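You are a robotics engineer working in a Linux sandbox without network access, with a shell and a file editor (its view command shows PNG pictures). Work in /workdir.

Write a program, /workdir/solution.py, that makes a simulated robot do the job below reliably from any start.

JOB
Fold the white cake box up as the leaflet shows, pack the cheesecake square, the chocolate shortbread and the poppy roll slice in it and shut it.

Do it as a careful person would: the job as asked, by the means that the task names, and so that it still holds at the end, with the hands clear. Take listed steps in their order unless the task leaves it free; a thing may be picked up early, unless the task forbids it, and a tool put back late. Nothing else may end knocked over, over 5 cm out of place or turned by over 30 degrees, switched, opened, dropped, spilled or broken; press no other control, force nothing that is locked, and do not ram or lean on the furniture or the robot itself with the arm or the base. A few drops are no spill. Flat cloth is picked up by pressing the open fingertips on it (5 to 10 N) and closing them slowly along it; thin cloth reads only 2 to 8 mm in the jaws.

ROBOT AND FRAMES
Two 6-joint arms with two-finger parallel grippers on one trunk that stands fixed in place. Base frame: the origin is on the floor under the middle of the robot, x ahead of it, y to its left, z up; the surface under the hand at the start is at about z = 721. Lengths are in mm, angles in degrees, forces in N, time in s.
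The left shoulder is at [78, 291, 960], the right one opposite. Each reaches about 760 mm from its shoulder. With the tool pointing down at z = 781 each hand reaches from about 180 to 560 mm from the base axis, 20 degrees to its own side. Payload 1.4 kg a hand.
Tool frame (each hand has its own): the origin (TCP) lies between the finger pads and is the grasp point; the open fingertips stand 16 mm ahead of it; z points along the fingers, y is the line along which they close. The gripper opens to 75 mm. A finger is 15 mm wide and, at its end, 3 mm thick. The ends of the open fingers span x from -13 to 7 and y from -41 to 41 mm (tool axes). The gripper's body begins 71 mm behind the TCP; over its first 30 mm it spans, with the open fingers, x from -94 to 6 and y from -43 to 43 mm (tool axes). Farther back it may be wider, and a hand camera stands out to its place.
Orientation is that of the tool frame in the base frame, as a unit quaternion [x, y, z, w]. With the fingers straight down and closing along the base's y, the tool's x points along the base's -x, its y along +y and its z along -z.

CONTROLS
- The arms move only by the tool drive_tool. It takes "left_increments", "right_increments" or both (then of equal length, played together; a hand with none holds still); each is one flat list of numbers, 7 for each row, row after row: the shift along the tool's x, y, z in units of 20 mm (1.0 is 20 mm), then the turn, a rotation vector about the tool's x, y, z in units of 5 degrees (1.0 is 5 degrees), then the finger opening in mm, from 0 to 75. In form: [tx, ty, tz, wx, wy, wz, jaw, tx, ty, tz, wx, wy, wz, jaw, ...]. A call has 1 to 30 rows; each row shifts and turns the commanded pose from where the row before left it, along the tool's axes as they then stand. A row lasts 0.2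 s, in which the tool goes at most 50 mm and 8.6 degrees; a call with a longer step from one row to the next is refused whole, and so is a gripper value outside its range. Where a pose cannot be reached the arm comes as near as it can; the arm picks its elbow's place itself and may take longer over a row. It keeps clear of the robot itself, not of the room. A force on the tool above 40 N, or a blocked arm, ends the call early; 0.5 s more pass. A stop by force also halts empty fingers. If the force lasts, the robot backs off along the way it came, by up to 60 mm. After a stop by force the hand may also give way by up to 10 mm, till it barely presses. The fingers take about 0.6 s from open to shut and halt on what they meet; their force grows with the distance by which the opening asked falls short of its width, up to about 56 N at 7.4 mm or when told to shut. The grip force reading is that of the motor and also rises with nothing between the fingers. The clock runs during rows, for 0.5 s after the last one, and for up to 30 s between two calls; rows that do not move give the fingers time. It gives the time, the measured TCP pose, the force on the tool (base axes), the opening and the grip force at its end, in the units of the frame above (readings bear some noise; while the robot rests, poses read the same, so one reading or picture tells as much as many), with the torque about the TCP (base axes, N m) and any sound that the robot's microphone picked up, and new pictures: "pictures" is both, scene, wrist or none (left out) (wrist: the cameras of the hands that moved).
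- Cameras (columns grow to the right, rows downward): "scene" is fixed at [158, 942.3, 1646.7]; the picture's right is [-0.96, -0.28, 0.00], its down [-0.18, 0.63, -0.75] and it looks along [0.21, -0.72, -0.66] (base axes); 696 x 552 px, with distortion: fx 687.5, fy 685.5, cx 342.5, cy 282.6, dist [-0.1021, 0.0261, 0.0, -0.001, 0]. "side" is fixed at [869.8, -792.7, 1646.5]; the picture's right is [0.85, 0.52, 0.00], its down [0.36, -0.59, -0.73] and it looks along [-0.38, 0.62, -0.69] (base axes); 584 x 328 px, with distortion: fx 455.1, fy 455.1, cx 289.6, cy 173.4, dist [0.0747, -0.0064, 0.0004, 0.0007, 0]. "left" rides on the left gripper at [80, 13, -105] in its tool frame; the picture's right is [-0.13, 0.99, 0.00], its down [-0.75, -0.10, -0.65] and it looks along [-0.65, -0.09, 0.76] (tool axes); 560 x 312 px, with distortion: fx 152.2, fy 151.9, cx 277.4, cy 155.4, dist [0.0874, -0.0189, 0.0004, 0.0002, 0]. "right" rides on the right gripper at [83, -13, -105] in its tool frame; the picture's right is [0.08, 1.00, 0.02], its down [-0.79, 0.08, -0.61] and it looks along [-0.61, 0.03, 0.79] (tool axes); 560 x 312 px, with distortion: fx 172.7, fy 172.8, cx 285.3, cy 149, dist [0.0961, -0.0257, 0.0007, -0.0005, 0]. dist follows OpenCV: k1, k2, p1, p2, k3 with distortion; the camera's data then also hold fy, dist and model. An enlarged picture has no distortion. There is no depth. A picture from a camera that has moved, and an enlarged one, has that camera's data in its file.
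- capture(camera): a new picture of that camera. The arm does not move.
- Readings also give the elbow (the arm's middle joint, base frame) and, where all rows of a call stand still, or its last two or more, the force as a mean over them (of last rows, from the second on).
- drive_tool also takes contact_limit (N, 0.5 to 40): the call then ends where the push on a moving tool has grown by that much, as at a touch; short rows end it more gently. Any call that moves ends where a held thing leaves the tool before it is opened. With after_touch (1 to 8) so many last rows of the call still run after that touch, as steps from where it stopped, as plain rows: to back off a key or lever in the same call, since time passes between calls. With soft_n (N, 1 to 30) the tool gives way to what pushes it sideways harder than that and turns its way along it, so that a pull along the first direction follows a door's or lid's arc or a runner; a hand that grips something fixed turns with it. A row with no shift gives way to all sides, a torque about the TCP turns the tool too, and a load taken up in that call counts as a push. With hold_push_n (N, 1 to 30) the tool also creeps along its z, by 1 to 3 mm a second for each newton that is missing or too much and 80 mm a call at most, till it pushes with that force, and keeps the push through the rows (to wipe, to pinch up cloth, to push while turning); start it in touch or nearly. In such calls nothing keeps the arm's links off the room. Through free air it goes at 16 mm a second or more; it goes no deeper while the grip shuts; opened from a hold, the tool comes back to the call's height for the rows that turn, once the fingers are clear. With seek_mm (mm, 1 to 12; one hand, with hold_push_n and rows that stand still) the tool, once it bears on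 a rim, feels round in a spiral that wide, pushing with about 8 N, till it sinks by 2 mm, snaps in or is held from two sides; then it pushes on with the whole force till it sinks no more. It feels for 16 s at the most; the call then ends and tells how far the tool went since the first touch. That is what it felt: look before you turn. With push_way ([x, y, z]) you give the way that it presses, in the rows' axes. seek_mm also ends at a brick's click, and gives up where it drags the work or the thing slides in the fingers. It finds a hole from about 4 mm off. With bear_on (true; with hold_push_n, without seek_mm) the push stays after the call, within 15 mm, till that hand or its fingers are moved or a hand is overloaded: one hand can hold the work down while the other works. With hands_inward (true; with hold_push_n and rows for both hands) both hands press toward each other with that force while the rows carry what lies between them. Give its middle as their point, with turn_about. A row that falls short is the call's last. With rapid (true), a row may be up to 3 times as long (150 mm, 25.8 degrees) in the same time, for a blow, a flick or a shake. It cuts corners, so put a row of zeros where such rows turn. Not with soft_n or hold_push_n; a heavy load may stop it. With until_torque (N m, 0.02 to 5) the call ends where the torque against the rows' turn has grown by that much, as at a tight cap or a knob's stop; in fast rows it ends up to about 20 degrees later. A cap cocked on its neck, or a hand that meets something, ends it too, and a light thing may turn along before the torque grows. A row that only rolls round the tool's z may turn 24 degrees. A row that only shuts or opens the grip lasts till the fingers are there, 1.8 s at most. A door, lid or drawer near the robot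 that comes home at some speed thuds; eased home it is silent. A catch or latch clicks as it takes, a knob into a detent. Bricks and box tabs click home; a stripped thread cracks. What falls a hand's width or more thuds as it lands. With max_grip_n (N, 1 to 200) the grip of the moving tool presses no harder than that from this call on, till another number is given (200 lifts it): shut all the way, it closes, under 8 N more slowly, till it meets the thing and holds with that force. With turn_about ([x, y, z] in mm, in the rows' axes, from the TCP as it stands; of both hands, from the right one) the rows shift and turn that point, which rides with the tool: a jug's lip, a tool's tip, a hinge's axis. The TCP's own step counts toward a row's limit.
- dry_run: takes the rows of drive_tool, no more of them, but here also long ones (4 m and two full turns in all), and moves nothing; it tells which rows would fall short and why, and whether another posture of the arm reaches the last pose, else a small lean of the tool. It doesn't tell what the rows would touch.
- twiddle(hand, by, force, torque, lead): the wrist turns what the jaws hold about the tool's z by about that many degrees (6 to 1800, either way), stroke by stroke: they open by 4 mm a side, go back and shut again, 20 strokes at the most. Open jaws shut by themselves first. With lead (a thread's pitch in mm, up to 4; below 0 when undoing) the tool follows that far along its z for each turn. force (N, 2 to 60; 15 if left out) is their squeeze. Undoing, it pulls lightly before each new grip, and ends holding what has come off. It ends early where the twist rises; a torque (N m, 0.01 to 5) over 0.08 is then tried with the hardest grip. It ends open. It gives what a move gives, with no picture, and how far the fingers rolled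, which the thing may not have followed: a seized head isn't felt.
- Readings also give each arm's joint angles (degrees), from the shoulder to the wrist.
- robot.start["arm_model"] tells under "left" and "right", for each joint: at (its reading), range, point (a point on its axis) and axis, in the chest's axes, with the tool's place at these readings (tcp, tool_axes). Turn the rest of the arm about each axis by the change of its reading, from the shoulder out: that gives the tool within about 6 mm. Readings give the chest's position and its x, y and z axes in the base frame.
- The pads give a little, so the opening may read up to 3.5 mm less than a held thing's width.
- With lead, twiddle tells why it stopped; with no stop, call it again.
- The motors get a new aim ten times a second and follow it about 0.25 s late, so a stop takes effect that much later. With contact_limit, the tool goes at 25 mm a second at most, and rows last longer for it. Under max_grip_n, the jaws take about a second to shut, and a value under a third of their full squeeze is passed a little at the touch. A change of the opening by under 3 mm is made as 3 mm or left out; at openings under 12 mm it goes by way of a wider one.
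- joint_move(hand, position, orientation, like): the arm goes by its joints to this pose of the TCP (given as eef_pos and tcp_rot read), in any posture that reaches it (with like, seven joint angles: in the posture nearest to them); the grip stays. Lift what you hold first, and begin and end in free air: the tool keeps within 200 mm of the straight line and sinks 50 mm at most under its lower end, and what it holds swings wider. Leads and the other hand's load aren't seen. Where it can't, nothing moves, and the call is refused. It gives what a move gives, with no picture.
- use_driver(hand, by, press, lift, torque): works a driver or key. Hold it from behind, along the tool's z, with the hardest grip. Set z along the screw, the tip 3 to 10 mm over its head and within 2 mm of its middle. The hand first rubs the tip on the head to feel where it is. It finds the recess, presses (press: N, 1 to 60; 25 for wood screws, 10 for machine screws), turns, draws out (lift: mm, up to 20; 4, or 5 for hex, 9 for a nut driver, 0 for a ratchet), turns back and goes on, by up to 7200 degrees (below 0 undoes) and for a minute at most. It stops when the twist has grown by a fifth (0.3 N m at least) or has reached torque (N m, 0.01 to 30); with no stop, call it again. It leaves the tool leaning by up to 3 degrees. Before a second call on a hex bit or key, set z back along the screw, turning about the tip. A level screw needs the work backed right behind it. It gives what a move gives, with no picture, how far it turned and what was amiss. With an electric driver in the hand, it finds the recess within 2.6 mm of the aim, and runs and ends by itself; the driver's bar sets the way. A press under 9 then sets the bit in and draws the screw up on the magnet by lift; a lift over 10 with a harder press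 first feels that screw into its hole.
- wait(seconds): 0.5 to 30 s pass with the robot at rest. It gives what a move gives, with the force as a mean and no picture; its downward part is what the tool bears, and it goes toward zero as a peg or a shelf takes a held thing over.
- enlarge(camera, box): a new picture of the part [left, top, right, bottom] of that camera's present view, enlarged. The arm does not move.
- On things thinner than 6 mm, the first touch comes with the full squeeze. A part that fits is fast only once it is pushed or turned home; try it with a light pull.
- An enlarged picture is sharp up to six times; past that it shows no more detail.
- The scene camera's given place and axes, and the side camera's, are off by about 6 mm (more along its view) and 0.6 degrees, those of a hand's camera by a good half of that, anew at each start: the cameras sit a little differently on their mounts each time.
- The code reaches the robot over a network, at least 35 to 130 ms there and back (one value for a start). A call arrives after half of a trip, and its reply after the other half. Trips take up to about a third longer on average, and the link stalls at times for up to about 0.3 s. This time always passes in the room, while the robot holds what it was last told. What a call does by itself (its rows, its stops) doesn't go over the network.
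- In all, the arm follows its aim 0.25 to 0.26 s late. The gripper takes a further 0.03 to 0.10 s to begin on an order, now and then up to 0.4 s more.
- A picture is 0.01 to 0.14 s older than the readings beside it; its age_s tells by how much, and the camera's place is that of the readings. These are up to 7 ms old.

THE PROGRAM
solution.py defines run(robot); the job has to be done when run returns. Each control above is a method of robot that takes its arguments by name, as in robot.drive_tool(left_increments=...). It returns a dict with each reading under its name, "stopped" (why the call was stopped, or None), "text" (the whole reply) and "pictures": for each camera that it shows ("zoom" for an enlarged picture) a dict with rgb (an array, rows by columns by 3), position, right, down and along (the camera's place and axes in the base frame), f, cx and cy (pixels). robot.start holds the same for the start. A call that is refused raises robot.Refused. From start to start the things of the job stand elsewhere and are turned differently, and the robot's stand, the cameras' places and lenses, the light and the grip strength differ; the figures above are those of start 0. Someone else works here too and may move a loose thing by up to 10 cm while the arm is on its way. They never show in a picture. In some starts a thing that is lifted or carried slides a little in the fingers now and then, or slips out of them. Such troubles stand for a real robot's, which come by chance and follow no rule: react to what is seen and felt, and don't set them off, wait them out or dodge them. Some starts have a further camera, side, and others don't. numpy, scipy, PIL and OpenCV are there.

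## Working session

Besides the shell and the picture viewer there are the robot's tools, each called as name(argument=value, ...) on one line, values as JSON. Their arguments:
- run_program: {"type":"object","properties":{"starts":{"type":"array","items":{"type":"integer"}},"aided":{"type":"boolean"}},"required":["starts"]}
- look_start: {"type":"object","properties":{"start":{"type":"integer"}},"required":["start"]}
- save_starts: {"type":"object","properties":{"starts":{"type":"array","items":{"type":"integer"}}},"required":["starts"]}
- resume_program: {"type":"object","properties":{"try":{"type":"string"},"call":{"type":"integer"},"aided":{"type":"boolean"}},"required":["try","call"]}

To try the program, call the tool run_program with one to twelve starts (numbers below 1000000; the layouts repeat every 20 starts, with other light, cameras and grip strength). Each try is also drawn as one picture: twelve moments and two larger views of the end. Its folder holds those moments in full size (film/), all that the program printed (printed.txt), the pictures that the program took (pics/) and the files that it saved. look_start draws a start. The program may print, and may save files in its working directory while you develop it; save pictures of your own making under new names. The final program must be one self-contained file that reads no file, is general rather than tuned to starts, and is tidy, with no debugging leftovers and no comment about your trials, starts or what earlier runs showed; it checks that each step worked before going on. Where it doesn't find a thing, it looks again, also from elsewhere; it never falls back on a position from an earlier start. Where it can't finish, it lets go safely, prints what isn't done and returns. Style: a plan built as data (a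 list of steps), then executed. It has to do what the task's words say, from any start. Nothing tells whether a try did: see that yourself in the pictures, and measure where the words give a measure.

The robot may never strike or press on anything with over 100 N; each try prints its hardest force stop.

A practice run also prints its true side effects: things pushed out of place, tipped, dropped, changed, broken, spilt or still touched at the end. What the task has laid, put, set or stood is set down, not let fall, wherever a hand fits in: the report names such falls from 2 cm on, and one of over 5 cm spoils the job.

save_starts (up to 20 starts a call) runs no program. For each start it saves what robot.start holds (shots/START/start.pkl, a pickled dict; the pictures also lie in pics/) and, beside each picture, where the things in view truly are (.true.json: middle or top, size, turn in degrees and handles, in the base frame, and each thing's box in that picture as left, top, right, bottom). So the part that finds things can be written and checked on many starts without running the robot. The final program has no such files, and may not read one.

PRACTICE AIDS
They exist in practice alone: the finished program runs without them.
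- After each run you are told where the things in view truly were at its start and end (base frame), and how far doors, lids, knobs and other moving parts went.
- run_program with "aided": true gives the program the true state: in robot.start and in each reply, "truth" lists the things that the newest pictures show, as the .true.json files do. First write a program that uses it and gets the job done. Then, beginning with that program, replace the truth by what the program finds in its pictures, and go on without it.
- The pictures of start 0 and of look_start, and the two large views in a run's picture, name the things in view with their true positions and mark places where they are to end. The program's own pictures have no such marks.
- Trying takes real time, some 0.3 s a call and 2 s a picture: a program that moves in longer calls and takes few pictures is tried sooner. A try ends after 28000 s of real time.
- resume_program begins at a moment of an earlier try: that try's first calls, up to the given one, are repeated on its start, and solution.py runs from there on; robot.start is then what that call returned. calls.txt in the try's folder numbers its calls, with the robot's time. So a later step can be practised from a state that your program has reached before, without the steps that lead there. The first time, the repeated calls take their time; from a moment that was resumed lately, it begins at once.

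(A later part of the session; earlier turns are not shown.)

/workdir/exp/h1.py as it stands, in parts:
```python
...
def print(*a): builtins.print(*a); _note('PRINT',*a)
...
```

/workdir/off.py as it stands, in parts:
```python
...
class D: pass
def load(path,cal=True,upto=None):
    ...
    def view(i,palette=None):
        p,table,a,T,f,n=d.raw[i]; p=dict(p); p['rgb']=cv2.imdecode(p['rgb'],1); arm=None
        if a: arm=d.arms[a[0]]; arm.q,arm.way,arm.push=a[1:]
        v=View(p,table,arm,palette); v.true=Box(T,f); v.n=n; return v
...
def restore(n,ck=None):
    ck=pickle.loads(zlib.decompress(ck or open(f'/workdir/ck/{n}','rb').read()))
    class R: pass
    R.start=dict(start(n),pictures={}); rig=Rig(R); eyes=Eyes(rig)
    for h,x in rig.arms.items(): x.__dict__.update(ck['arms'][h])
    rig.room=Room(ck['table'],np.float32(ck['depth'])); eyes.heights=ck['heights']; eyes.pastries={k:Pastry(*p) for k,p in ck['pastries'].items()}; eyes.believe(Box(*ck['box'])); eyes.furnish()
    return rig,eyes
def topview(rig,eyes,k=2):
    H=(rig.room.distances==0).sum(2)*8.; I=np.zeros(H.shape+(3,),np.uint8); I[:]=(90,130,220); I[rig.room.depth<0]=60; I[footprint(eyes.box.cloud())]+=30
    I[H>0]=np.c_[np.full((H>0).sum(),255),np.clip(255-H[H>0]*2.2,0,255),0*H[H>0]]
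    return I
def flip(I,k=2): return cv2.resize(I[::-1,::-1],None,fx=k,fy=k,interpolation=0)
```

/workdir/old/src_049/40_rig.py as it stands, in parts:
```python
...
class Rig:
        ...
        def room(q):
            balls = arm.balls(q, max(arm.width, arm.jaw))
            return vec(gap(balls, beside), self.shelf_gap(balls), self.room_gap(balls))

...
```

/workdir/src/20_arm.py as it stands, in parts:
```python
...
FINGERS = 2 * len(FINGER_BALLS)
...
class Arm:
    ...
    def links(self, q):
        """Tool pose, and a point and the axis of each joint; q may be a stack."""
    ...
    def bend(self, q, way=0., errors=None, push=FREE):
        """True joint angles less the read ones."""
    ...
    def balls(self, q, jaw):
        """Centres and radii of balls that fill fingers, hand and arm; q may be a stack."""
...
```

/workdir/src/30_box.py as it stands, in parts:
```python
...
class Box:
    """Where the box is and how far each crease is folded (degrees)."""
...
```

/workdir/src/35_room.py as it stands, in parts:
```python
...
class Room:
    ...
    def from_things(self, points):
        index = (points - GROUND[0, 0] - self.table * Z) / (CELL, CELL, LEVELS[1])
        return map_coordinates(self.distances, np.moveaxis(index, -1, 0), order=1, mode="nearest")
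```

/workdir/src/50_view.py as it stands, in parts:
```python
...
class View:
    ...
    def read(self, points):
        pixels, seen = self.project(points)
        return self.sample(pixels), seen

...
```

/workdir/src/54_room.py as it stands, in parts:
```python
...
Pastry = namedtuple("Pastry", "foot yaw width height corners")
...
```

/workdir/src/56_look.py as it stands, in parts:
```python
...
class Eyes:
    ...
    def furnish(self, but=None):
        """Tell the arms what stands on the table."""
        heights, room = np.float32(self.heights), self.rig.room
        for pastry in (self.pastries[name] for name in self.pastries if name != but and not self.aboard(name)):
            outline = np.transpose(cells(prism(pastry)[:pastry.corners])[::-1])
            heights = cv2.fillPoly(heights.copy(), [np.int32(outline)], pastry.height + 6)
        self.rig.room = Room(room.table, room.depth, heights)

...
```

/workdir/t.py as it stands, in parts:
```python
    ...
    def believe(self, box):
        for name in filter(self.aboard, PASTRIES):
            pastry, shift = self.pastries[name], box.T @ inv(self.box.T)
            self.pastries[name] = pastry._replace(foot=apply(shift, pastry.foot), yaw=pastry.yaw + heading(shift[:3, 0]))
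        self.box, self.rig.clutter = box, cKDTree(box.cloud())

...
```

```bash
cd /workdir && ./lg 057_start45; ./lg 057_start54; ./lg 057_start58
```

```text
057_start45
#0 find blank cal [414.4 -65.8 721.6 -9.6] [cheesecake square chocolate shortbread poppy roll slice] share 59.1 512 #59 box[418,-66,721]y-9t0 |
#59 prise far side table [(R (-0.7 1 27))] share 52.3 355 share 50.5 312 #78 box[414,-66,721]y-9t0 sF=13 |
#78 prise far side table [(R (-0.7 1 27))] share 51.2 336 share 49.6 306 #96 box[408,-66,721]y-9t0 sF=30 |
#96 stand far side up [(R (-0.7 1 27))] share 49.6 311 gone [chocolate shortbread] share 49.1 315 #110 box[410,-58,721]y-8t0 sF=70 feF=-1 fw=1 |
#110 crease far side square [(R (-0.7 -1 0))] #125 box[411,-56,721]y-8t0 sF=90 sN=1 feF=-10 beF=-10 beN=1 fw=0 |
#125 prise near side table move 3.5 12 [370. 130. -0.] #138 box[374,127,721]y0t0 feN=1 |[-1.9 2.3 0.1] [(L (-0.35 1 20))] #143 |[-2. -0.8 0.1] #156 box[376,127,721]y0t0 sN=11 |[-1. -2.1 -0.3]
#156 prise near side table [(L (-0.35 1 20))] #173 box[383,126,721]y-1t0 sN=26 |
#173 prise near side table [(L (-0.35 1 20))] #190 box[390,126,721]y-1t0 sN=41 |
#190 stand near side up [(L (0 1 20))] #204 box[390,122,721]y-2t0 sN=69 feF=-9 |
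#204 crease near side square [(L (0 -1 -24))] #219 box[388,120,721]y-2t0 sF=89 sN=88 feF=-8 feN=-4 beN=-4 |
#219 turn far front ear in #223 |[ 0.1 -3.4 0. ] move 3 12 [349. 116. 4.] #232 box[349,119,721]y4t0 |[-0. -3.1 0.5] [(L (15 186 -1 4)) (R ((0 -180) 140 -15))] #252 box[349,120,721]y4t0 feF=94 beN=-5 fw=1 bw=-1 lid=1 |
#252 turn near front ear in [(L (16 -15 -1 2)) (R ((0 -180) 160 0))] #271 box[348,120,721]y4t0 sN=84 feN=94 |
#
...CUT...
as PRINT Trouble on trying to roll front wall over ears: stopped in row 24 (L hand): arm was blocked (forearm on something outside); commanded pose is now measured one #295 lid=0 |[-0.7 2.4 -0. ]
#295 roll front wall over ears merit 10.9 [(L (180 -30)) (R (near side -15 0.8 1))]
#297 l[67 248 101] e[62 36 39] w29.8 {stopped: stopped in row 5 (L hand): arm was blocked (forearm on something outside); commanded pose is now measu PRINT Trouble on trying to roll front wall over ears: stopped in row 5 (L hand): arm was blocked (forearm on something outside); commanded pose is now measured one #304 |[-1.8 3.8 0. ]fw-5 wt+8 iw+4
#304 roll front wall over ears merit 11 [(L (180 -30)) (R (near side -15 0.8 1))] #309 |[-2.2 1.2 0.1]fw-5 wt+8 iw+4 #344 box[360,132,721]y4t0 sF=90 sN=92 feF=90 feN=90 fw=90 wt=87 iw=92 |
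#344 turn far back ear in merit 9.2 [(L (14 174 1 4)) (R ((-45 -290) 240 -30))] #363 box[358,132,721]y4t0 sF=91 beF=93 bw=-1 |
#363 turn near back ear in move 7.6 11.9 [370. 130. -0.] #377 box[374,133,721]y1t0 sN=91 bw=0 | merit 11.9 [(L (18 0 1 0)) (R ((45 -290) 200 0))] #397 box[371,133,721]y1t0 sN=89 beN=94 bw=-1 lid=1 |
#397 raise back wall and lid [(R (180 -15)) (L (front wall 0 0.55 1))] #402 bw=0 | #413 box[373,139,722]y1t0 iw=93 bw=90 lid=10 fl=2 | #426 box[373,137,721]y2t0 wt=86 bw=-2 lid=3 fl=1 |
#426 prise far wing table [(R (0 1 20))] #445 box[372,138,723]y1t1 bw=-5 lid=4 wF=16 |bw+4
#445 prise far wing table [(R (0 1 20))] #463 box[370,139,723]y0t1 wF=31 |bw+4
#463 stand far wing up [(R (0 1 20))] #467 |bw+4 #477 box[377,148,723]y-1t1 beN=93 bw=-6 lid=5 wF=71 |bw+5 lid-4
#477 crease far wing square [(R (0 -1 0))] #482 |bw+4 #492 box[372,150,722]y-1t1 beF=92 bw=-3 lid=6 wF=72 wN=1 |
#492 crease far wing square [(R (0 -1 0))] #506 box[367,154,722]y-1t1 bw=-4 lid=5 wF=73 |feN-4
#506 crease far wing square [(R (0 -1 0))] #510 |feN-4 #520 box[368,156,723]y0t2 bw=-7 lid=6 wF=94 |[-4.3 2.3 -0.2]feN-4
#520 prise near wing table #525 |bw+4 move 3 12 [378. 129. 9.] #534 box[381,132,723]y10t1 wt=85 iw=94 bw=-5 |wt+4 iw-4 [(R (-0.7 -1 20))] #539 lid=5 |feN-4 wt+4 iw-4 #554 box[383,133,723]y10t1 beN=92 bw=-6 wN=17 |feN-4 wt+4 iw-4 bw+4 wN-4
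#554 prise near wing table [(R (-0.7 -1 20))] #558 |feN-4 iw-4 bw+5 wN-4 #572 box[385,135,723]y11t1 wN=39 |feN-4 iw-4 bw+4
#572 stand near wing up [(R (0 -1 20))] #576 |feN-4 iw-4 bw+4 #586 box[382,138,723]y12t1 wN=70 |feN-4 iw-4 bw+4
#586 crease near wing square #591 |feN-4 iw-4 bw+4 move 3 12 [370. 130. -0.] #600 box[374,132,722]y1t1 wt=84 iw=95 bw=-4 |feN-4 iw-4 [(R (0.7 1 -12))] #605 |feN-4 iw-4 #615 box[376,132,722]y1t1 bw=-3 lid=6 wN=72 |feN-4 iw-4
#615 crease near wing square [(R (0 1 -24))] #619 |feN-4 iw-4 #629 box[376,134,722]y1t1 wN=73 |feN-4 iw-4
#629 crease near wing square [(R (0.7 -1 24))] #634 |feN-4 iw-4 #644 box[378,135,722]y2t1 beF=91 bw=-4 lid=5 |feN-4 iw-4
#644 crease near wing square [(R (0.35 -1 24))] #648 |feN-4 iw-4 #658 box[382,136,722]y2t1 wN=74 |feN-4 iw-4
#658 crease near wing square [(R (0.35 -1 24))] #662 |feN-4 iw-4 #672 box[384,138,722]y2t1 |feN-4 iw-4 PRINT Stopped since card does not stay as it should. Not done: prise near wing table; stand near wing up; crease near wing square; prise flap table; stand flap up; pack cheesecake square; pack chocola
END 673 box[384,138,722]y2t1 sF=91 sN=89 feF=90 feN=90 beF=91 beN=92 fw=90 wt=84 iw=95 bw=0 lid=5 wF=94 wN=74 fl=1 t1093
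057_start54
#0 find blank cal [284.6 38.9 718.4 -4.5] [cheesecake square chocolate shortbread poppy roll slice] #61 box[285,33,718]y-5t0 |
#61 prise far side table [(L (0.35 1 14))] #79 box[279,32,718]y-5t0 sF=14 |
#79 prise far side table [(L (0.7 1 20))] #97 box[273,32,718]y-4t0 sF=33 |[-1. -2.1 0.5]
#97 stand far side up [(L (0.35 1 20))] #111 box[270,31,719]y-4t0 sF=71 |
#111 crease far side square move 6.5 12 [336. 140. -11.] #123 box[315,107,718]y-7t0 sF=70 | [(L (0 1 12))] gone [poppy roll slice] found poppy roll slice [466.2 173.5 718.6] #137 box[320,109,719]y-8t0 sF=90 feF=-12 beF=-12 |
#137 prise near side table move 3 12 [336. 140. -11.] #150 box[336,133,719]y-12t0 | [(L (-0.7 1 20))] #168 box[341,130,719]y-13t0 sN=12 |
#168 prise near side table [(L (-0.35 1 20))] #185 box[347,128,719]y-14t0 sN=25 |sN-4
#185 prise near side table [(L (0 1 20))] #189 |sN-4
#195 l[-85 -13 8] e[5 -7 9] w68.8 box[355,123,719]y-13t0 sN=28 {stopped: stopped in row 1 (L hand): force on tool passed its limit at 42 N (readings are from after stop); PRINT Trouble on trying to prise near side table: stopped in row 1 (L hand): force on tool passed its limit at 42 N (readings are from after stop); commanded pose is now measured one #203 box[355,123,719]y-13t0 sN=28 |
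#203 prise near side table [(L (0 1 20))] #220 box[358,122,718]y-14t0 sN=44 |
#220 stand near side up [(L (0 1 20))] #234 box[357,120,719]y-14t0 sN=70 feN=-1 |
#234 crease near side square [(L (0 1 12))] #248 box[360,117,719]y-14t0 sF=89 sN=87 feN=-2 beN=-3 |[ 2.1 0.2 -0. ]
#248 turn far front ear in merit 11.2 [(L (15 205 -1 4)) (R ((0 -180) 140 15))] #267 box[360,118,719]y-14t0 sF=90 feF=94 |
#267 turn near front ear in [(L (18 12 -1 0)) (R ((0 -115) 180 -15))] #287 box[360,117,719]y-14t0 sN=86 feN=94 |
#287 roll front wall over ears [(L (180 0)) (R (near side -15 0.8 1))] #292 |[-2.2 1.6 0.1] #315 box[357,112,718]y-15t0 sN=92 feF=90 feN=90 fw=90 wt=88 iw=91 |[1.5 2.3 0.2]
#315 turn far back ear in merit 7.6 [(L (15 174 1 4)) (R ((-45 -290) 300 -45))] #334 box[352,115,719]y-14t0 sF=91 beF=93 bw=-1 lid=1 |
#334 turn near back ear in move 3 12 [377. 289. -20.] #348 box[383,281,719]y-21t0 bw=0 lid=0 |[-1.5 2.9 0.3] [(L (16 0 1 2)) (R ((0 -290) 180 15))] #367 box[379,282,719]y-20t0 sN=91 beN=93 bw=-1 lid=1 |[-1.2 2.1 -0. ]
#367 raise back wall and lid #372 |[ 0.8 2.3 -0.3] move 3 5.3 [307. 150. -4.] #381 box[308,149,719]y-5t0 iw=92 bw=0 lid=0 |[ 2.5 -0. 0. ] merit 5.3 [(R (180 15)) (L (front wall 0 0 1))] #386 |[2.9 0.4 0.2] #397 box[309,153,719]y-5t0 bw=70 lid=33 wN=-7 fl=13 |wN+7 fl-11 gone [poppy roll slice] found poppy roll slice [500.3 167.4 718.6] #410 box[308,153,719]y-6t0 bw=0 lid=4 wN=-4 fl=10 |wN+4 fl-8
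#410 prise far wing table [(R (0.7 -1 14))] #415 |fl-7 #429 box[306,154,721]y-7t1 bw=-6 lid=6 wF=17 wN=-3 |wF-4 fl-7
#429 prise far wing table [(R (0.7 -1 14))] #433 |wF-4 fl-6 #447 box[304,154,721]y-8t1 wF=42 |[-2.2 0.5 0.6]fl-6
#447 stand far wing up [(R (0.7 -1 14))] #451 |fl-5 #461 box[303,157,721]y-8t1 bw=-5 wF=71 |fl-5
#461 crease far wing square [(R (0.7 -1 12))] #465 |fl-4 #475 box[300,159,719]y-9t1 beN=92 bw=-3 lid=7 wF=74 wN=-4 |fl-4
#475 crease far wing square merit 8.1 [(R (0.7 -1 12))]
#483 r[52 -219 17] e[6 -3 9] w14.2 box[309,172,722]y-19t2 wF=111 {stopped: stopped in row 5 (R hand): force on tool passed its limit at 50 N (readings are from after stop); PRINT Trouble on trying to crease far wing square: stopped in row 5 (R hand): force on tool passed its limit at 50 N (readings are from after stop); commanded pose is now measured one #491 box[280,175,720]y-15t1 bw=-4 lid=6 wF=80 |
#491 crease far wing square move 3 12 [360. 127. -6.] #505 box[362,123,720]y-7t1 wt=87 bw=-3 |fw+4 [(R (0 -1 0))] #510 lid=7 | #520 box[363,132,720]y-8t1 bw=-4 lid=6 |
#520 crease far wing square [(R (0 -1 0))] #524 |fw+4 #534 box[363,139,720]y-9t1 bw=-3 lid=7 |
#534 crease far wing square [(R (0 -1 0))] #548 box[361,148,720]y-9t1 bw=-4 lid=6 | PRINT Stopped since stopped in row 5 (R hand): force on tool passed its limit at 50 N (readings are from after stop); commanded pose is now measured one. Not done: prise far wing table; stand far wing
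END 549 box[361,148,720]y-9t1 sF=91 sN=91 feF=90 feN=90 beF=93 beN=92 fw=90 wt=87 iw=92 bw=0 lid=6 wF=80 wN=-4 fl=10 t917
057_start58
#0 find blank cal [270.1 25.3 726.8 5.7] [cheesecake square chocolate shortbread poppy roll slice] #60 box[264,30,728]y6t0 |
#60 prise far side table [(L (0.7 1 20))] #79 box[260,29,728]y7t0 sF=14 |
#79 prise far side table [(L (0.7 1 20))] #97 box[257,28,728]y7t0 sF=32 |[-0.9 -2.2 -0.1]
#97 stand far side up [(L (0.7 1 20))] #111 box[251,28,728]y8t0 sF=69 feF=-1 feN=1 fw=1 |
#111 crease far side square move 3 12 [363. 126. -4.] #123 box[319,104,728]y3t0 sF=68 fw=0 |[ 1.1 -2.2 -0.7] [(L (0 1 0))] #137 box[324,104,728]y3t0 sF=91 feF=-14 beF=-14 |
#137 prise near side table move 3 12 [362. 138. -4.] #150 box[356,143,728]y-3t0 sF=90 | [(L (0 1 20))] #169 box[367,138,728]y-4t0 sN=13 |
#169 prise near side table [(L (0 1 20))] #186 box[368,138,728]y-4t0 sN=33 |[ 2.1 -0.7 -0.1]
#186 stand near side up [(L (0 1 20))] #200 box[366,132,728]y-4t0 sN=70 beN=-1 |[ 3.4 -0.5 -0.6]
#200 crease near side square [(L (0 1 12))] #204 |[ 3.1 -1.2 -0.6] gone [poppy roll slice] found poppy roll slice [ 583.4 -160. 727. ] #214 box[375,130,729]y-5t1 sN=71 feN=0 wN=1 |[ 3.4 -1.4 -0.3]
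#214 crease near side square [(L (0 1 24))] #218 |[ 2.4 -0.9 -0.3] #228 box[384,124,729]y-6t1 sF=89 sN=72 feF=-13 feN=-1 beF=-13 iw=1 |[ 2.8 -0.7 -0.6]
#228 crease near side square [(L (0.35 1 24))] #242 box[394,115,729]y-8t1 sN=73 iw=0 |[ 1.7 -2.1 -0.4]feN-6
#242 crease near side square merit 11.7 [(L (0.35 1 24))] #246 |feN-6 #256 box[397,111,729]y-8t1 sF=90 sN=81 |[ 1.4 -2. -0.7]
#256 crease near side squ
...CUT...
 beN=94 fl=0 |
#391 raise back wall and lid [(R (180 -15)) (L (front wall 0 0 1))] #396 bw=0 |[ 2. -0.2 -0. ] #407 box[355,144,729]y-1t0 wt=89 iw=92 bw=90 lid=10 fl=2 |[-0. -2.5 -0.4] #420 box[355,143,728]y-1t0 wt=88 iw=91 bw=0 lid=0 fl=1 |
#420 prise far wing table move 7.1 11 [354. 132. -2.] #434 box[348,144,728]y-1t0 beN=93 wt=87 iw=92 | merit 9.6 [(R (0 -1 9))] #453 box[346,145,728]y-2t0 wF=4 |
#453 prise far wing table merit 11.8 [(R (0 -1 9))] #471 box[345,145,728]y-3t0 wF=16 |
#471 prise far wing table [(R (0 -1 9))] #490 box[342,146,728]y-4t0 wF=37 |
#490 stand far wing up [(R (0 -1 14))] #504 box[345,148,728]y-4t0 wF=71 |
#504 crease far wing square [(R (0 -1 0))] #508 |[ 2.2 -1.2 -0.8] #518 box[349,145,728]y-4t0 bw=1 lid=-1 wF=93 |
#518 prise near wing table move 3 12 [370. 130. -0.] #532 box[363,140,728]y1t0 beF=93 bw=0 | [(R (0.7 -1 20))] #537 lid=0 | #551 box[364,140,728]y2t0 wN=16 |[ 3. -1.5 -0.8]
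#551 prise near wing table [(R (0.7 -1 20))] #555 |[ 2.2 -1.6 -0.8] #569 box[366,141,728]y3t0 wN=39 |[ 4.1 -2.4 -0.7]
#569 stand near wing up [(R (0.35 -1 20))] #573 |[ 2.4 -1.2 -0.7] #583 box[363,145,728]y4t0 wN=69 |[ 2.5 -0.5 -0.8]
#583 crease near wing square [(R (0.7 -1 12))] #587 |[ 3.6 -1.1 -0.9] #597 box[367,147,728]y4t0 wN=71 |[ 2.1 -0.4 -0.3]
#597 crease near wing square [(R (0 -1 24))] #611 box[369,150,728]y5t0 wN=72 |
#611 crease near wing square [(R (0 -1 24))] #615 |[ 2. -1. -1.] #625 box[369,152,728]y4t0 wN=93 |
#625 prise flap table [(R (0.7 -1 9))] #643 box[369,155,728]y4t0 fl=0 |
#643 prise flap table merit 11.8 [(R (0.7 -1 9))] #660 box[369,160,728]y4t0 fl=16 |
#660 prise flap table merit 11 [(R (0.7 -1 9))] #677 box[370,165,728]y4t0 fl=39 |
#677 stand flap up [(R (0.35 -1 9))] #691 box[363,164,728]y4t0 beF=92 beN=92 fl=67 |
#691 pack cheesecake square merit 11.7 pack L 16 16 (35 -35) 90 #699 |[-0.8 2.3 -0.2] inspect 31.2 [-6. -1.8 0. ] -1.7 PRINT Trouble on trying to pack cheesecake square: cheesecake square has moved #706 |[ 0.8 2.3 -0.2]
#706 pack cheesecake square #709 |[ 0.7 2.1 -0.2] merit 11.7 pack L 4 4 (35 -35) 90 #713 |[ 3.8 1.2 -0.2] inspect 22.9 [-1.2 -4.5 0. ] -11.5 PRINT Trouble on trying to pack cheesecake square: cheesecake square has moved #720 |[ 2.4 -1. -0.2]
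#720 pack cheesecake square #723 |[ 2.5 -1.1 -0.2] merit 11.7 pack L 16 16 (35 -35) 90 #727 |[-1.4 2.4 -0.2] inspect 27.1 [-4.1 -1.1 0. ] -1.4 PRINT Trouble on trying to pack cheesecake square: cheesecake square has moved #734 |[ 0.5 2.5 -0.2]
#734 pack cheesecake square #737 |[ 0.5 2.3 -0.2] merit 11.9 pack L 4 4 (35 -35) 90 #741 |[ 3.1 0. -0.2] inspect 22.9 [ 1.2 -5. 0. ] -11.4 PRINT Trouble on trying to pack cheesecake square: cheesecake square has moved #748 |[ 2.3 -0.8 -0.2]
#748 pack cheesecake square #751 |[ 2.5 -0.7 -0.2] merit 11.7 pack L 16 16 (35 -35) 90 #755 |[-1.1 2.3 -0.2] inspect 29.2 [-4.4 -0.7 0. ] -1.8 PRINT Trouble on trying to pack cheesecake square: cheesecake square has moved
#762 pack cheesecake square merit 11.7 pack L 16 16 (35 -35) 90 #769 |[-0.8 3.3 -0.2] inspect 29.2 [-4.8 -2.1 0. ] -1.7 PRINT Trouble on trying to pack cheesecake square: cheesecake square has moved PRINT Stopped since cheesecake square has moved. Not done: pack cheesecake square; pack chocolate shortbread; pack poppy roll slice; shut lid
END 777 box[363,164,728]y4t0 sF=91 sN=91 feF=90 feN=90 beF=92 beN=92 fw=90 wt=87 iw=92 wF=93 wN=93 fl=67 t1107
```

```bash
cd /workdir && ./lg 057_start56 409 434 t | cut -c1-150; ./lg 057_start45 496 520 t | cut -c1-150; ./lg 057_start58 203 228 t | cut -c1-150;  ./lg 057_start58 600 625 t | cut -c1-150
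```

```text
057_start56
#412 r[94 -244 33] e[0 -0 2] w39.7
#413 r[66 -246 27] e[3 -2 3] w1 g58 box[386,145,722]y-4t1 wF=131 wN=1
#414 r[42 -247 10] e[-10 -3 -7] w14.6 box[377,152,722]y-11t1 wF=116
#415 r[39 -244 5] e[-7 -0 -2] w13.6 box[377,152,722]y-12t1 wF=119
#417 r[83 -245 33] e[0 -1 1] w36.2 box[377,145,722]y-4t1 bw=-3 wF=73
#418 r[83 -245 70] e[1 -1 -2] w36.2 #421 box[377,145,722]y-4t1 bw=-3 wF=73 wN=1 |
#421 crease far wing square [(R (0 -1 0))]
#422 r[95 -244 80] e[0 -0 -0] w40.2
#426 r[93 -245 34] e[-0 -1 4] w40.2
#427 r[60 -247 24] e[-2 -3 -0] w1.1 g58 box[375,146,722]y-4t1 bw=-5 wF=130
#428 r[39 -249 9] e[-13 -5 -7] w13.8 box[359,152,722]y-10t1 wF=108
#429 r[37 -246 4] e[-10 -2 -3] w13 box[359,152,723]y-10t1 wF=110
#431 r[82 -245 35] e[-0 -1 3] w35.8 box[373,147,722]y-4t1 bw=-3 wF=74
#432 r[81 -247 69] e[-1 -3 -3] w35.8
057_start45
#497 r[93 -244 32] e[1 -0 2] w40.3
#498 r[60 -247 21] e[-2 -3 -3] w1.1 g59 box[367,151,723]y-2t1 bw=-6 lid=5 wF=129
#499 r[41 -246 8] e[-11 -2 -9] w14.1 box[344,157,723]y-5t1 wF=105
#500 r[39 -245 4] e[-7 -1 -3] w13.2 wF=108
#502 r[83 -243 33] e[1 1 1] w36.1 box[367,154,722]y-1t1 bw=-4 wF=73
#503 r[82 -244 70] e[-0 0 -2] w36.1 #506 box[367,154,722]y-1t1 bw=-4 lid=5 wF=73 |feN-4
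#506 crease far wing square [(R (0 -1 0))]
#507 r[95 -243 81] e[0 1 1] w40.1 #510 |feN-4
#511 r[92 -245 33] e[0 -1 2] w40.1
#512 r[61 -247 24] e[-1 -3 -1] w1.1 g59 box[364,154,723]y-1t1 bw=-6 wF=129
#513 r[46 -245 12] e[-6 -1 -4] w14.5 box[363,155,723]y-2t1 wF=150
#514 r[41 -244 5] e[-6 -0 -2] w13.7 wF=163
#516 r[83 -243 34] e[0 1 2] w35.7 box[368,156,723]y0t2 bw=-7 lid=6 wF=94
#517 r[82 -245 69] e[-1 -1 -3] w35.7 #520 box[368,156,723]y0t2 bw=-7 lid=6 wF=94 |[-4.3 2.3 -0.2]feN-4
#520 prise near wing table
057_start58 #204 |[ 3.1 -1.2 -0.6]
#205 l[-101 -4 37] e[-0 1 0] w40.4
#206 l[-62 -7 30] e[-2 -1 -1] w1 g58 box[368,130,729]y-5t1 sN=130 feN=0
#207 l[-45 -0 7] e[5 6 -16] w13.9 box[413,122,729]y-11t1 sN=107 feN=1 wN=1
#208 l[-43 1 5] e[3 7 -12] w13.4 sN=109
#210 l[-86 -4 39] e[-0 1 -1] w36.4 box[375,130,729]y-5t1 sN=71 feN=0
#211 l[-85 -5 79] e[1 1 -1] w36.4 gone [poppy roll slice] found poppy roll slice [ 583.4 -160. 727. ] #214 box[375,130,729]y-5t1 sN=71 feN=0 wN=1 |[ 3
#214 crease near side square [(L (0 1 24))]
#215 l[-99 -1 80] e[-2 -1 0] w40.4 #218 |[ 2.4 -0.9 -0.3]
#219 l[-101 -3 38] e[-1 2 -1] w40.4
#220 l[-59 -7 30] e[1 -1 -2] w1 g58 box[380,127,729]y-5t1 sF=89 sN=130 feF=-13
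#221 l[-47 0 8] e[2 6 -16] w14.5 box[411,126,729]y-6t1 sN=115 feN=1 iw=1
#222 l[-45 1 6] e[-0 7 -12] w14 sN=116
#224 l[-86 -4 40] e[-0 1 -2] w36.5 box[384,124,729]y-6t1 sN=72 feN=-1 beF=-13
#225 l[-85 -4 81] e[1 1 -1] w36.5 #228 box[384,124,729]y-6t1 sF=89 sN=72 feF=-13 feN=-1 beF=-13 iw=1 |[ 2.8 -0.7 -0.6]
#228 crease near side square [(L (0.35 1 24))]
057_start58
#602 r[-93 -241 31] e[-1 -2 -2] w40.5
#603 r[-62 -238 26] e[-2 1 -1] w1 g58 box[363,150,728]y5t0 wN=128
#604 r[-59 -244 7] e[-8 -6 -11] w13.8 box[366,153,728]y9t0 wN=113
#605 r[-57 -245 5] e[-11 -6 -4] w12.5 wN=116
#607 r[-85 -241 32] e[-2 -2 -2] w35.8 box[369,150,728]y5t0 wN=72
#608 r[-84 -240 72] e[-1 -1 -2] w35.8 #611 box[369,150,728]y5t0 wN=72 |
#611 crease near wing square [(R (0 -1 24))]
#612 r[-94 -243 79] e[0 1 -1] w39.7 #615 |[ 2. -1. -1.]
#616 r[-94 -241 32] e[-2 -2 -1] w39.7
#617 r[-62 -238 25] e[-2 1 -1] w1 g58 box[365,153,728]y5t0 wN=128
#618 r[-58 -242 10] e[-7 -3 -9] w13.9 g1 wN=147
#619 r[-54 -243 6] e[-9 -4 -3] w13.5 box[366,152,728]y5t0 wN=157
#621 r[-86 -240 32] e[-3 -2 -3] w36.4 box[369,152,728]y4t0 wN=93
#622 r[-86 -240 72] e[-3 -1 -2] w36.4 #625 box[369,152,728]y4t0 wN=93 |
#625 prise flap table [(R (0.7 -1 9))]
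```

```bash
cd /workdir
./lg 057_start45 268 300 t | cut -c1-170; ls runs/057_start45/film runs/057_start45/pics | head -30; cat off.py; cat tr.py
```

```text
057_start45
#268 r[-1 -180 73] e[-1 0 -3] w50 #271 box[348,120,721]y4t0 sN=84 feN=94 |
#271 roll front wall over ears
#272 r[-118 -453 190] e[-0 0 0] w50
#273 l[-91 1 73] e[-2 1 0] w44.1
#277 l[-90 -0 20] e[-2 -0 2] w44.1
#278 l[-90 0 19] e[-4 0 1] w1.1 g60 box[344,119,721]y4t0 sN=90
#279 l[-68 8 20] e[-1 -1 2] w1.1 g59 box[365,128,722]y3t0 sN=89 bw=0
#280 l[-87 -1 20] e[-1 -1 2] w1.1 g59
#281 l[-90 1 18] e[-1 1 0] w43.9 box[365,127,721]y3t0 sN=88
#282 l[-90 0 73] e[-1 0 -0] w43.9 move 7.3 11.3 [365. 128. 3.] #285 box[365,127,721]y3t0 sN=88 bw=0 | merit 11.7 [(L (180 -30)) (R (near side -15 0.8 1))]
#286 l[-94 217 190] e[0 -0 1] w43.9 lid=0
#287 r[-91 -72 73] e[-0 -2 0] w44.1
#288 l[69 250 102] e[63 38 40] w29.8 {stopped: stopped in row 24 (L hand): arm was blocked (forearm on something outside); commanded pose is now meas PRINT Trouble on try
#291 l[68 250 102] e[-1 -1 -0] w29.8
#292 r[-91 -72 73] e[1 -0 0] w44.1 #295 lid=0 |[-0.7 2.4 -0. ]
#295 roll front wall over ears merit 10.9 [(L (180 -30)) (R (near side -15 0.8 1))]
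#296 r[-89 -71 74] e[1 -1 1] w44.1
#297 l[67 248 101] e[62 36 39] w29.8 {stopped: stopped in row 5 (L hand): arm was blocked (forearm on something outside); commanded pose is now measu PRINT Trouble on try
#300 l[67 248 101] e[0 -1 -0] w29.8
runs/057_start45/film:
00_0s.png
01_160s.png
02_357s.png
03_496s.png
04_708s.png
05_783s.png
06_857s.png
07_932s.png
08_996s.png
09_1029s.png
10_1068s.png
11_1094s.png

runs/057_start45/pics:
000_left.json
000_left.png
000_right.json
000_right.png
000_scene.json
000_scene.png
000_side.json
000_side.png
001_scene.json
001_scene.png
002_right.json
002_right.png
003_left.json
003_left.png
004_side.json
import glob,pickle,sys
def note(*a): pass
exec(''.join(open(f).read() for f in sorted(glob.glob('/workdir/src/*.py'))))
np.set_printoptions(precision=1,suppress=True,linewidth=200)
def start(n): return pickle.load(open(f'/workdir/shots/{n}/start.pkl','rb'))
import json,time
def things(n): return {t['name']:t for f in glob.glob(f'/workdir/shots/{n}/pics/*true.json') for t in json.load(open(f))['things']}
def draw(v,box,reach=3,k=2):
    I=cv2.resize(v.rgb,None,fx=k,fy=k,interpolation=cv2.INTER_CUBIC); m=v.match(box,reach)
    for p,n,o,f,r in zip(v.project(m.points)[0],m.normals,m.offsets,m.found,m.rim):
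        cv2.circle(I,tuple(np.int32(np.rint((p+.5)*k-.5))),1,((0,255,0) if r else (0,0,255)) if f and abs(o)<1.3 else (255,0,0),-1)
    return I
def sheet(T,c):
    T=T+[T[0]*0]*(-len(T)%c); cv2.imwrite('/workdir/pics/m.png',np.vstack([np.hstack(T[i:i+c]) for i in range(0,len(T),c)])[...,::-1])
def xyw(b): return np.r_[b.T[:3,3],heading(b.T[:3,0])]
class D: pass
def load(path,cal=True,upto=None):
    d=D(); d.__dict__.update(pickle.load(open(path+'/d.pkl','rb'))); d.arms={h:Arm(d.start,h) for h in HANDS}; d.raw=d.views
    if cal:
        for h in HANDS: d.arms[h].errors=d.errors[h]
    def view(i,palette=None):
        p,table,a,T,f,n=d.raw[i]; p=dict(p); p['rgb']=cv2.imdecode(p['rgb'],1); arm=None
        if a: arm=d.arms[a[0]]; arm.q,arm.way,arm.push=a[1:]
        v=View(p,table,arm,palette); v.true=Box(T,f); v.n=n; return v
    d.view=view; d.views=[view(i) for i in range(len(d.raw))[:upto]]
    return d
import zlib
def restore(n,ck=None):
    ck=pickle.loads(zlib.decompress(ck or open(f'/workdir/ck/{n}','rb').read()))
    class R: pass
    R.start=dict(start(n),pictures={}); rig=Rig(R); eyes=Eyes(rig)
    for h,x in rig.arms.items(): x.__dict__.update(ck['arms'][h])
    rig.room=Room(ck['table'],np.float32(ck['depth'])); eyes.heights=ck['heights']; eyes.pastries={k:Pastry(*p) for k,p in ck['pastries'].items()}; eyes.believe(Box(*ck['box'])); eyes.furnish()
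    return rig,eyes
def topview(rig,eyes,k=2):
    H=(rig.room.distances==0).sum(2)*8.; I=np.zeros(H.shape+(3,),np.uint8); I[:]=(90,130,220); I[rig.room.depth<0]=60; I[footprint(eyes.box.cloud())]+=30
    I[H>0]=np.c_[np.full((H>0).sum(),255),np.clip(255-H[H>0]*2.2,0,255),0*H[H>0]]
    return I
def flip(I,k=2): return cv2.resize(I[::-1,::-1],None,fx=k,fy=k,interpolation=0)
from off import *
AB=dict(zip(NAMES,'base fw wt iw bw lid fl sF feF beF wF sN feN beN wN'.split()))
def prep(run):
    d=load(glob.glob(f'runs/{run}')[0],True,0); n0=d.looks[0][0][0]; S=[d.view(i) for i in range(n0)]
    cam=lambda v:v.arm.name if v.arm else v.rgb.shape
    d.pal={c:np.median([v.palette for v in S if cam(v)==c],0) for c in map(cam,S)}
    fit(S,Box(*d.looks[0][1:3]),{},(18,12,8,5,3,2),list(d.arms.values())); d.sc={cam(v):v.T for v in S if not v.arm}
    for h in HANDS: d.arms[h].errors=d.errors[h]
    def views(ids):
        V=[]
        for i in ids:
            a=d.raw[i][2]; c=a[0] if a else S[0].rgb.shape; v=d.view(i,d.pal[c]); V.append(v)
            if not a: v.T=v.given=d.sc[c]
        t=V[-1].true
        return V,t.moved(d.G@pose(t.T[:3,3]*[1,1,0],t.T[:3,:3]))
    d.get=views; d.S=S
    return d
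SHOW=[]; PICS=[]
def crop(v,b):
    c=np.int32(v.project(b.cloud().mean(0))[0]*2); I=np.pad(draw(v,b,2,2),((400,400),(400,400),(0,0)))
    return cv2.resize(I[c[1]+400-195:c[1]+400+195,c[0]+50:c[0]+750],(560,312),interpolation=cv2.INTER_AREA)
def one(run):
    d=prep(run); folds=FLAT.folds; o=run+': '; E=[]; Sh=[]; t0=time.process_time()
    for ids,T,f,ex,n in d.looks:
        V,t=d.get(ids); ex=dict(ex or {})
        for k in list(ex):
            if 'side' in k and ex[k]>80: ex={**dict.fromkeys(family(k),-9),**ex}
        if 'inner wall' in ex: folds={**folds,**ex}; ex={}
        b=track(V,Box(T,folds),ex); folds=b.folds
        if n in SHOW: PICS.extend([draw(v,b,2,1) for v in V[:2]]+[crop(V[2],b)])
        e=(xyw(b)-xyw(t))[[0,1,3]]; E.append(e); s=support(V,b); Sh.append(s[0])
        w=(str(e) if (abs(e)>[2.5,2.5,1.5]).any() else '')+''.join('%s%+d'%(AB[k],b.folds[k]-t.folds[k]) for k in NAMES if abs(b.folds[k]-t.folds[k])>(4 if k in (ex or {}) else 7))
        if w or s[0]<.55: o+='#%d(%.2f)%s '%(n,s[0],w)
    return o[:700]+f' | mean {np.mean(E,0)} sd {np.std(E,0)} share {np.percentile(Sh,[0,10,50])*100} cpu {(time.process_time()-t0)/len(E):.1f}'
if __name__=='__main__':
    from multiprocessing import Pool
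    cv2.setNumThreads(1)
    for s in Pool(2).imap(one,[p[5:] for a in sys.argv[1:] for p in sorted(glob.glob(f'runs/{a}'))]): print(s,flush=True)
```

```bash
cd /workdir && cat > t1.py <<'E'
from off import *
d=load('runs/057_start45',True,0)
T=[]
for ids,_,_,_,n in d.looks:
    if n==295: T+=[cv2.resize(d.view(ids[2]).rgb,(696,552))]; A=np.vstack([cv2.resize(d.view(i).rgb,(495,276)) for i in ids[:2]])
rig,eyes=restore(5,d.cks[271]); M=flip(topview(rig,eyes))
d=load('runs/057_start54',True,0)
for ids,_,_,_,n in d.looks:
    if n==397: T+=[cv2.resize(d.view(ids[2]).rgb,(696,552))]; B=np.vstack([cv2.resize(d.view(i).rgb,(495,276)) for i in ids[:2]])
I=np.vstack([np.hstack([T[0],A]),np.hstack([T[1],B])])
M=np.pad(M,((0,0),(0,I.shape[1]-M.shape[1]),(0,0)))
cv2.imwrite('pics/m.png',np.vstack([I,M])[...,::-1])
E
python3 t1.py
```

```text
Traceback (most recent call last):
  File "/workdir/t1.py", line 6, in <module>
    rig,eyes=restore(5,d.cks[271]); M=flip(topview(rig,eyes))
             ~~~~~~~^^^^^^^^^^^^^^
  File "/workdir/off.py", line 33, in restore
    rig.room=Room(ck['table'],np.float32(ck['depth'])); eyes.heights=ck['heights']; eyes.pastries={k:Pastry(*p) for k,p in ck['pastries'].items()}; eyes.believe(Box(*ck['box'])); eyes.furnish()
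                                                                                                                                                    ~~~~~~~~~~~~^^^^^^^^^^^^^^^^^
  File "<string>", line 1120, in believe
  File "<string>", line 1116, in aboard
AttributeError: 'NoneType' object has no attribute 'sight'
```

View /workdir/pics/m.png

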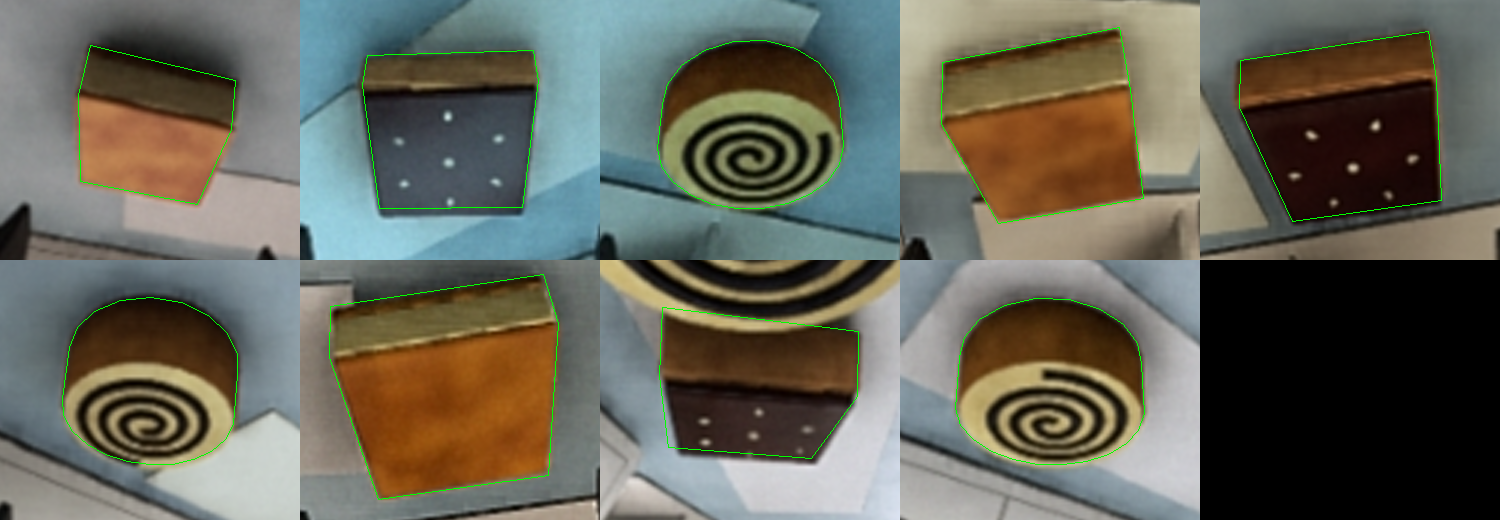

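```bash
cd /workdir && python3 - <<'E'
s=open('off.py').read()
s=s.replace("eyes.pastries={k:Pastry(*p) for k,p in ck['pastries'].items()}; eyes.believe(Box(*ck['box'])); eyes.furnish()","eyes.believe(Box(*ck['box'])); eyes.pastries={k:Pastry(*p) for k,p in ck['pastries'].items()}; eyes.furnish()")
open('off.py','w').write(s)
E
python3 t1.py
```

```text
(no output)
```

View /workdir/pics/m.png

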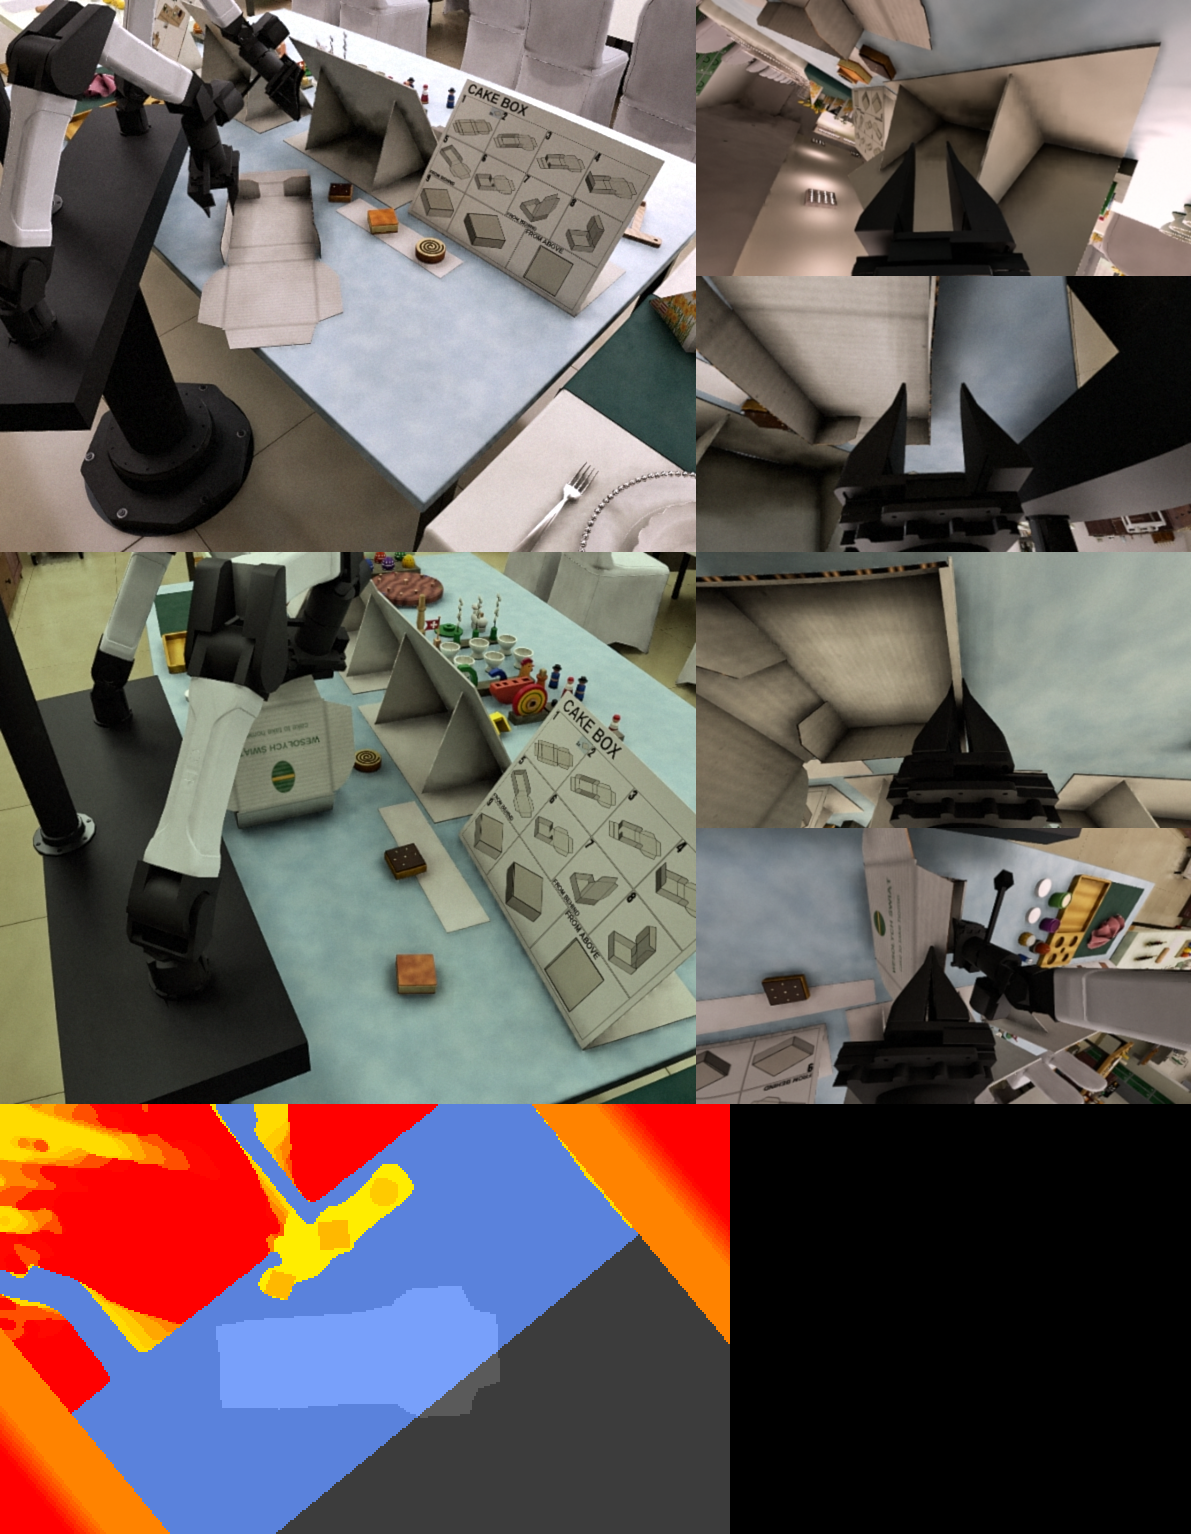

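```bash
cd /workdir && cat > t1.py <<'E'
from off import *
d=load('runs/057_start45',True,0)
rig,eyes=restore(5,d.cks[295]); a=rig.arms['left']
print('q',np.degrees(a.q),'low',np.degrees(a.low),np.degrees(a.high))
q=a.q+a.bend(a.q); T,p,ax=a.links(q); print(p-[0,0,rig.room.table],T[:3,3])
P,r=a.balls(q,30); f=rig.room.from_things(P)-r; print(f[FINGERS:])
for f in glob.glob('/workdir/shots/5/pics/*true.json'):
    for t in json.load(open(f))['things']:
        if 'leaf' in t['name']: print({k:v for k,v in t.items() if k!='box'})
print([k for k in d.true], d.true.get('leaflet'))
E
python3 t1.py | cut -c1-400; grep -E "^ +#(288|297|305|306|31[0-9]|32[0-9]|33[0-9]|34[0-4]) " runs/057_start45/log.txt | cut -c1-130; sed -n 286,290p runs/057_start45/calls.txt | cut -c1-300
```

```text
q [-33.   20.  131.7  -2.9  42.2 -14.5] low [-148.  -88.    2.  -88.    2. -118.] [173. 118. 175.  88. 178. 118.]
[[ 60.  299.8 239.4]
 [ 76.9 310.5 239.4]
 [150.1 357.1 488.7]
 [291.5 447.1 300.3]
 [324.6 468.2 237.6]
 [324.6 468.2 237.6]] [409.6 386.8 832.8]
[ 47.8  46.1  50.1  21.6  23.1  28.3  -2.2   1.6   5.5  28.9  53.2  33.1  77.4 104.2 105.6  28.6 182.2 162.6 144.1 127.   85.4  54.7 215.7 231.  245.5 248.7]
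{'name': 'leaflet', 'centre': [559.0, 371.0, 853.0], 'size': [420.0, 193.0, 265.0], 'yaw': 130.0, 'tilt': 0, 'foot_top_z': [720.0, 985.0]}
{'name': 'leaflet', 'centre': [559.0, 371.0, 853.0], 'size': [420.0, 193.0, 265.0], 'yaw': 130.0, 'tilt': 0, 'foot_top_z': [720.0, 985.0]}
{'name': 'leaflet', 'centre': [559.0, 371.0, 853.0], 'size': [420.0, 193.0, 265.0], 'yaw': 130.0, 'tilt': 0, 'foot_top_z': [720.0, 985.0]}
{'name': 'leaflet', 'centre': [559.0, 371.0, 853.0], 'size': [420.0, 193.0, 265.0], 'yaw': 130.0, 'tilt': 0, 'foot_top_z': [720.0, 985.0]}
['tilt', 'cheesecake square', 'chocolate shortbread', 'poppy roll slice', 'leaflet'] {'name': 'leaflet', 'centre': [577.0, 375.0, 853.0], 'size': [420.0, 193.0, 265.0], 'yaw': 128.0, 'tilt': 0, 'foot_top_z': [720.0, 985.0]}
    #288 l[69 250 102] e[63 38 40] w29.8  {'stopped': 'stopped in row 24 (left hand): the arm was blocked (forearm on something ou
    #297 l[67 248 101] e[62 36 39] w29.8  {'stopped': 'stopped in row 5 (left hand): the arm was blocked (forearm on something out
    #305 r[-90 -72 73] e[0 -2 -0] w44.1  
    #306 l[3 211 60] e[-2 -1 -2] w29.8  {'the left forearm leant on something, up to 19 N': ''}
    #310 r[-88 -68 19] e[-1 2 2] w44.1  
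    #311 r[-88 -69 19] e[-1 1 1] w1.1 g59 box[363,128,721]y3t0 sN=87  
    #312 l[4 212 5] e[-2 -0 1] w0.0 g44  
    #313 r[-89 -73 49] e[-3 -3 -4] w1.1 g59 box[360,123,737]y3t8 sN=80 bw=-1  
    #314 l[13 188 1] e[0 1 0] w0.0 g44 fw=0  
    #315 r[-90 -73 20] e[-3 -4 3] w1.1 g59 box[360,123,722]y3t1 sN=88 fw=5 wt=2 iw=2  
    #316 r[-91 -71 19] e[-4 -1 1] w1.1 g59 box[360,123,721]y3t0 fw=4 bw=0  
    #317 l[9 127 76] e[3 4 0] w55.6 fw=72 wt=8 iw=8  
    #318 r[-89 -71 19] e[-4 -1 1] w1.3 g59 sN=92 fw=73 iw=7  
    #319 l[14 71 32] e[9 -8 8] w26.7 g3 box[361,123,721]y3t0 sF=91 feF=92 feN=93 fw=90 wt=101 iw=32  
    #320 l[15 73 22] e[10 -6 7] w21.2 feN=92 wt=102 iw=52  
    #321 l[15 79 23] e[9 -8 2] w7.8 g52 box[360,123,721]y3t0 sF=90 feF=90 feN=90 fw=89 wt=75 iw=100  
    #322 l[14 80 23] e[9 -7 2] w7.8 g7 fw=90 iw=101  
    #323 l[16 79 17] e[11 -8 9] w8.6 g12  
    #324 l[15 80 15] e[10 -7 7] w8.4 g10  
    #325 l[8 79 13] e[2 -0 2] w22.3 wt=74 iw=102  
    #326 l[8 79 13] e[2 -0 2] w22.3  
    #327 l[5 86 16] e[-0 -1 -7] w5.7 g58 box[359,129,723]y4t1 wt=72 iw=109 bw=1  
    #328 l[4 86 16] e[-1 -1 -7] w6.3 g9 wt=71  
    #329 l[5 86 9] e[0 -1 2] w6.7 g11 box[359,129,721]y4t0 wt=87 iw=93 bw=0  
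    #330 l[5 86 9] e[-1 -1 1] w6.3 g10 wt=88  
    #331 l[7 80 11] e[2 0 0] w22.3 box[360,129,721]y4t0 wt=87 iw=92  
    #332 l[10 79 10] e[5 -0 2] w22.3  
    #333 l[4 89 17] e[-2 2 -9] w5.7 g59 box[359,133,723]y4t2 wt=85 iw=95 bw=2  
    #334 l[2 90 18] e[-3 3 -8] w6.3 g10 box[358,134,724]y5t2  
    #335 l[5 89 9] e[0 2 1] w6.3 g10 box[359,132,721]y4t0 wt=87 iw=93 bw=0  {'heard': 'click, click'}
    #336 l[4 89 8] e[-1 2 0] w6.3 g10  
    #337 l[4 82 10] e[-2 3 -1] w22.3 iw=92  
    #338 l[6 81 76] e[1 1 -2] w22.3  
    #339 r[-86 -66 19] e[-1 4 1] w1.1 g59 box[360,132,721]y4t0  
    #340 r[-88 -72 15] e[-1 -3 -3] w43.7  
    #341 r[-91 -72 70] e[-1 -2 -3] w43.7  
286 472.0 s drive_tool
287 476.5 s drive_tool
288 482.9 s drive_tool
289 483.7 s joint_move
290 484.5 s joint_move
```

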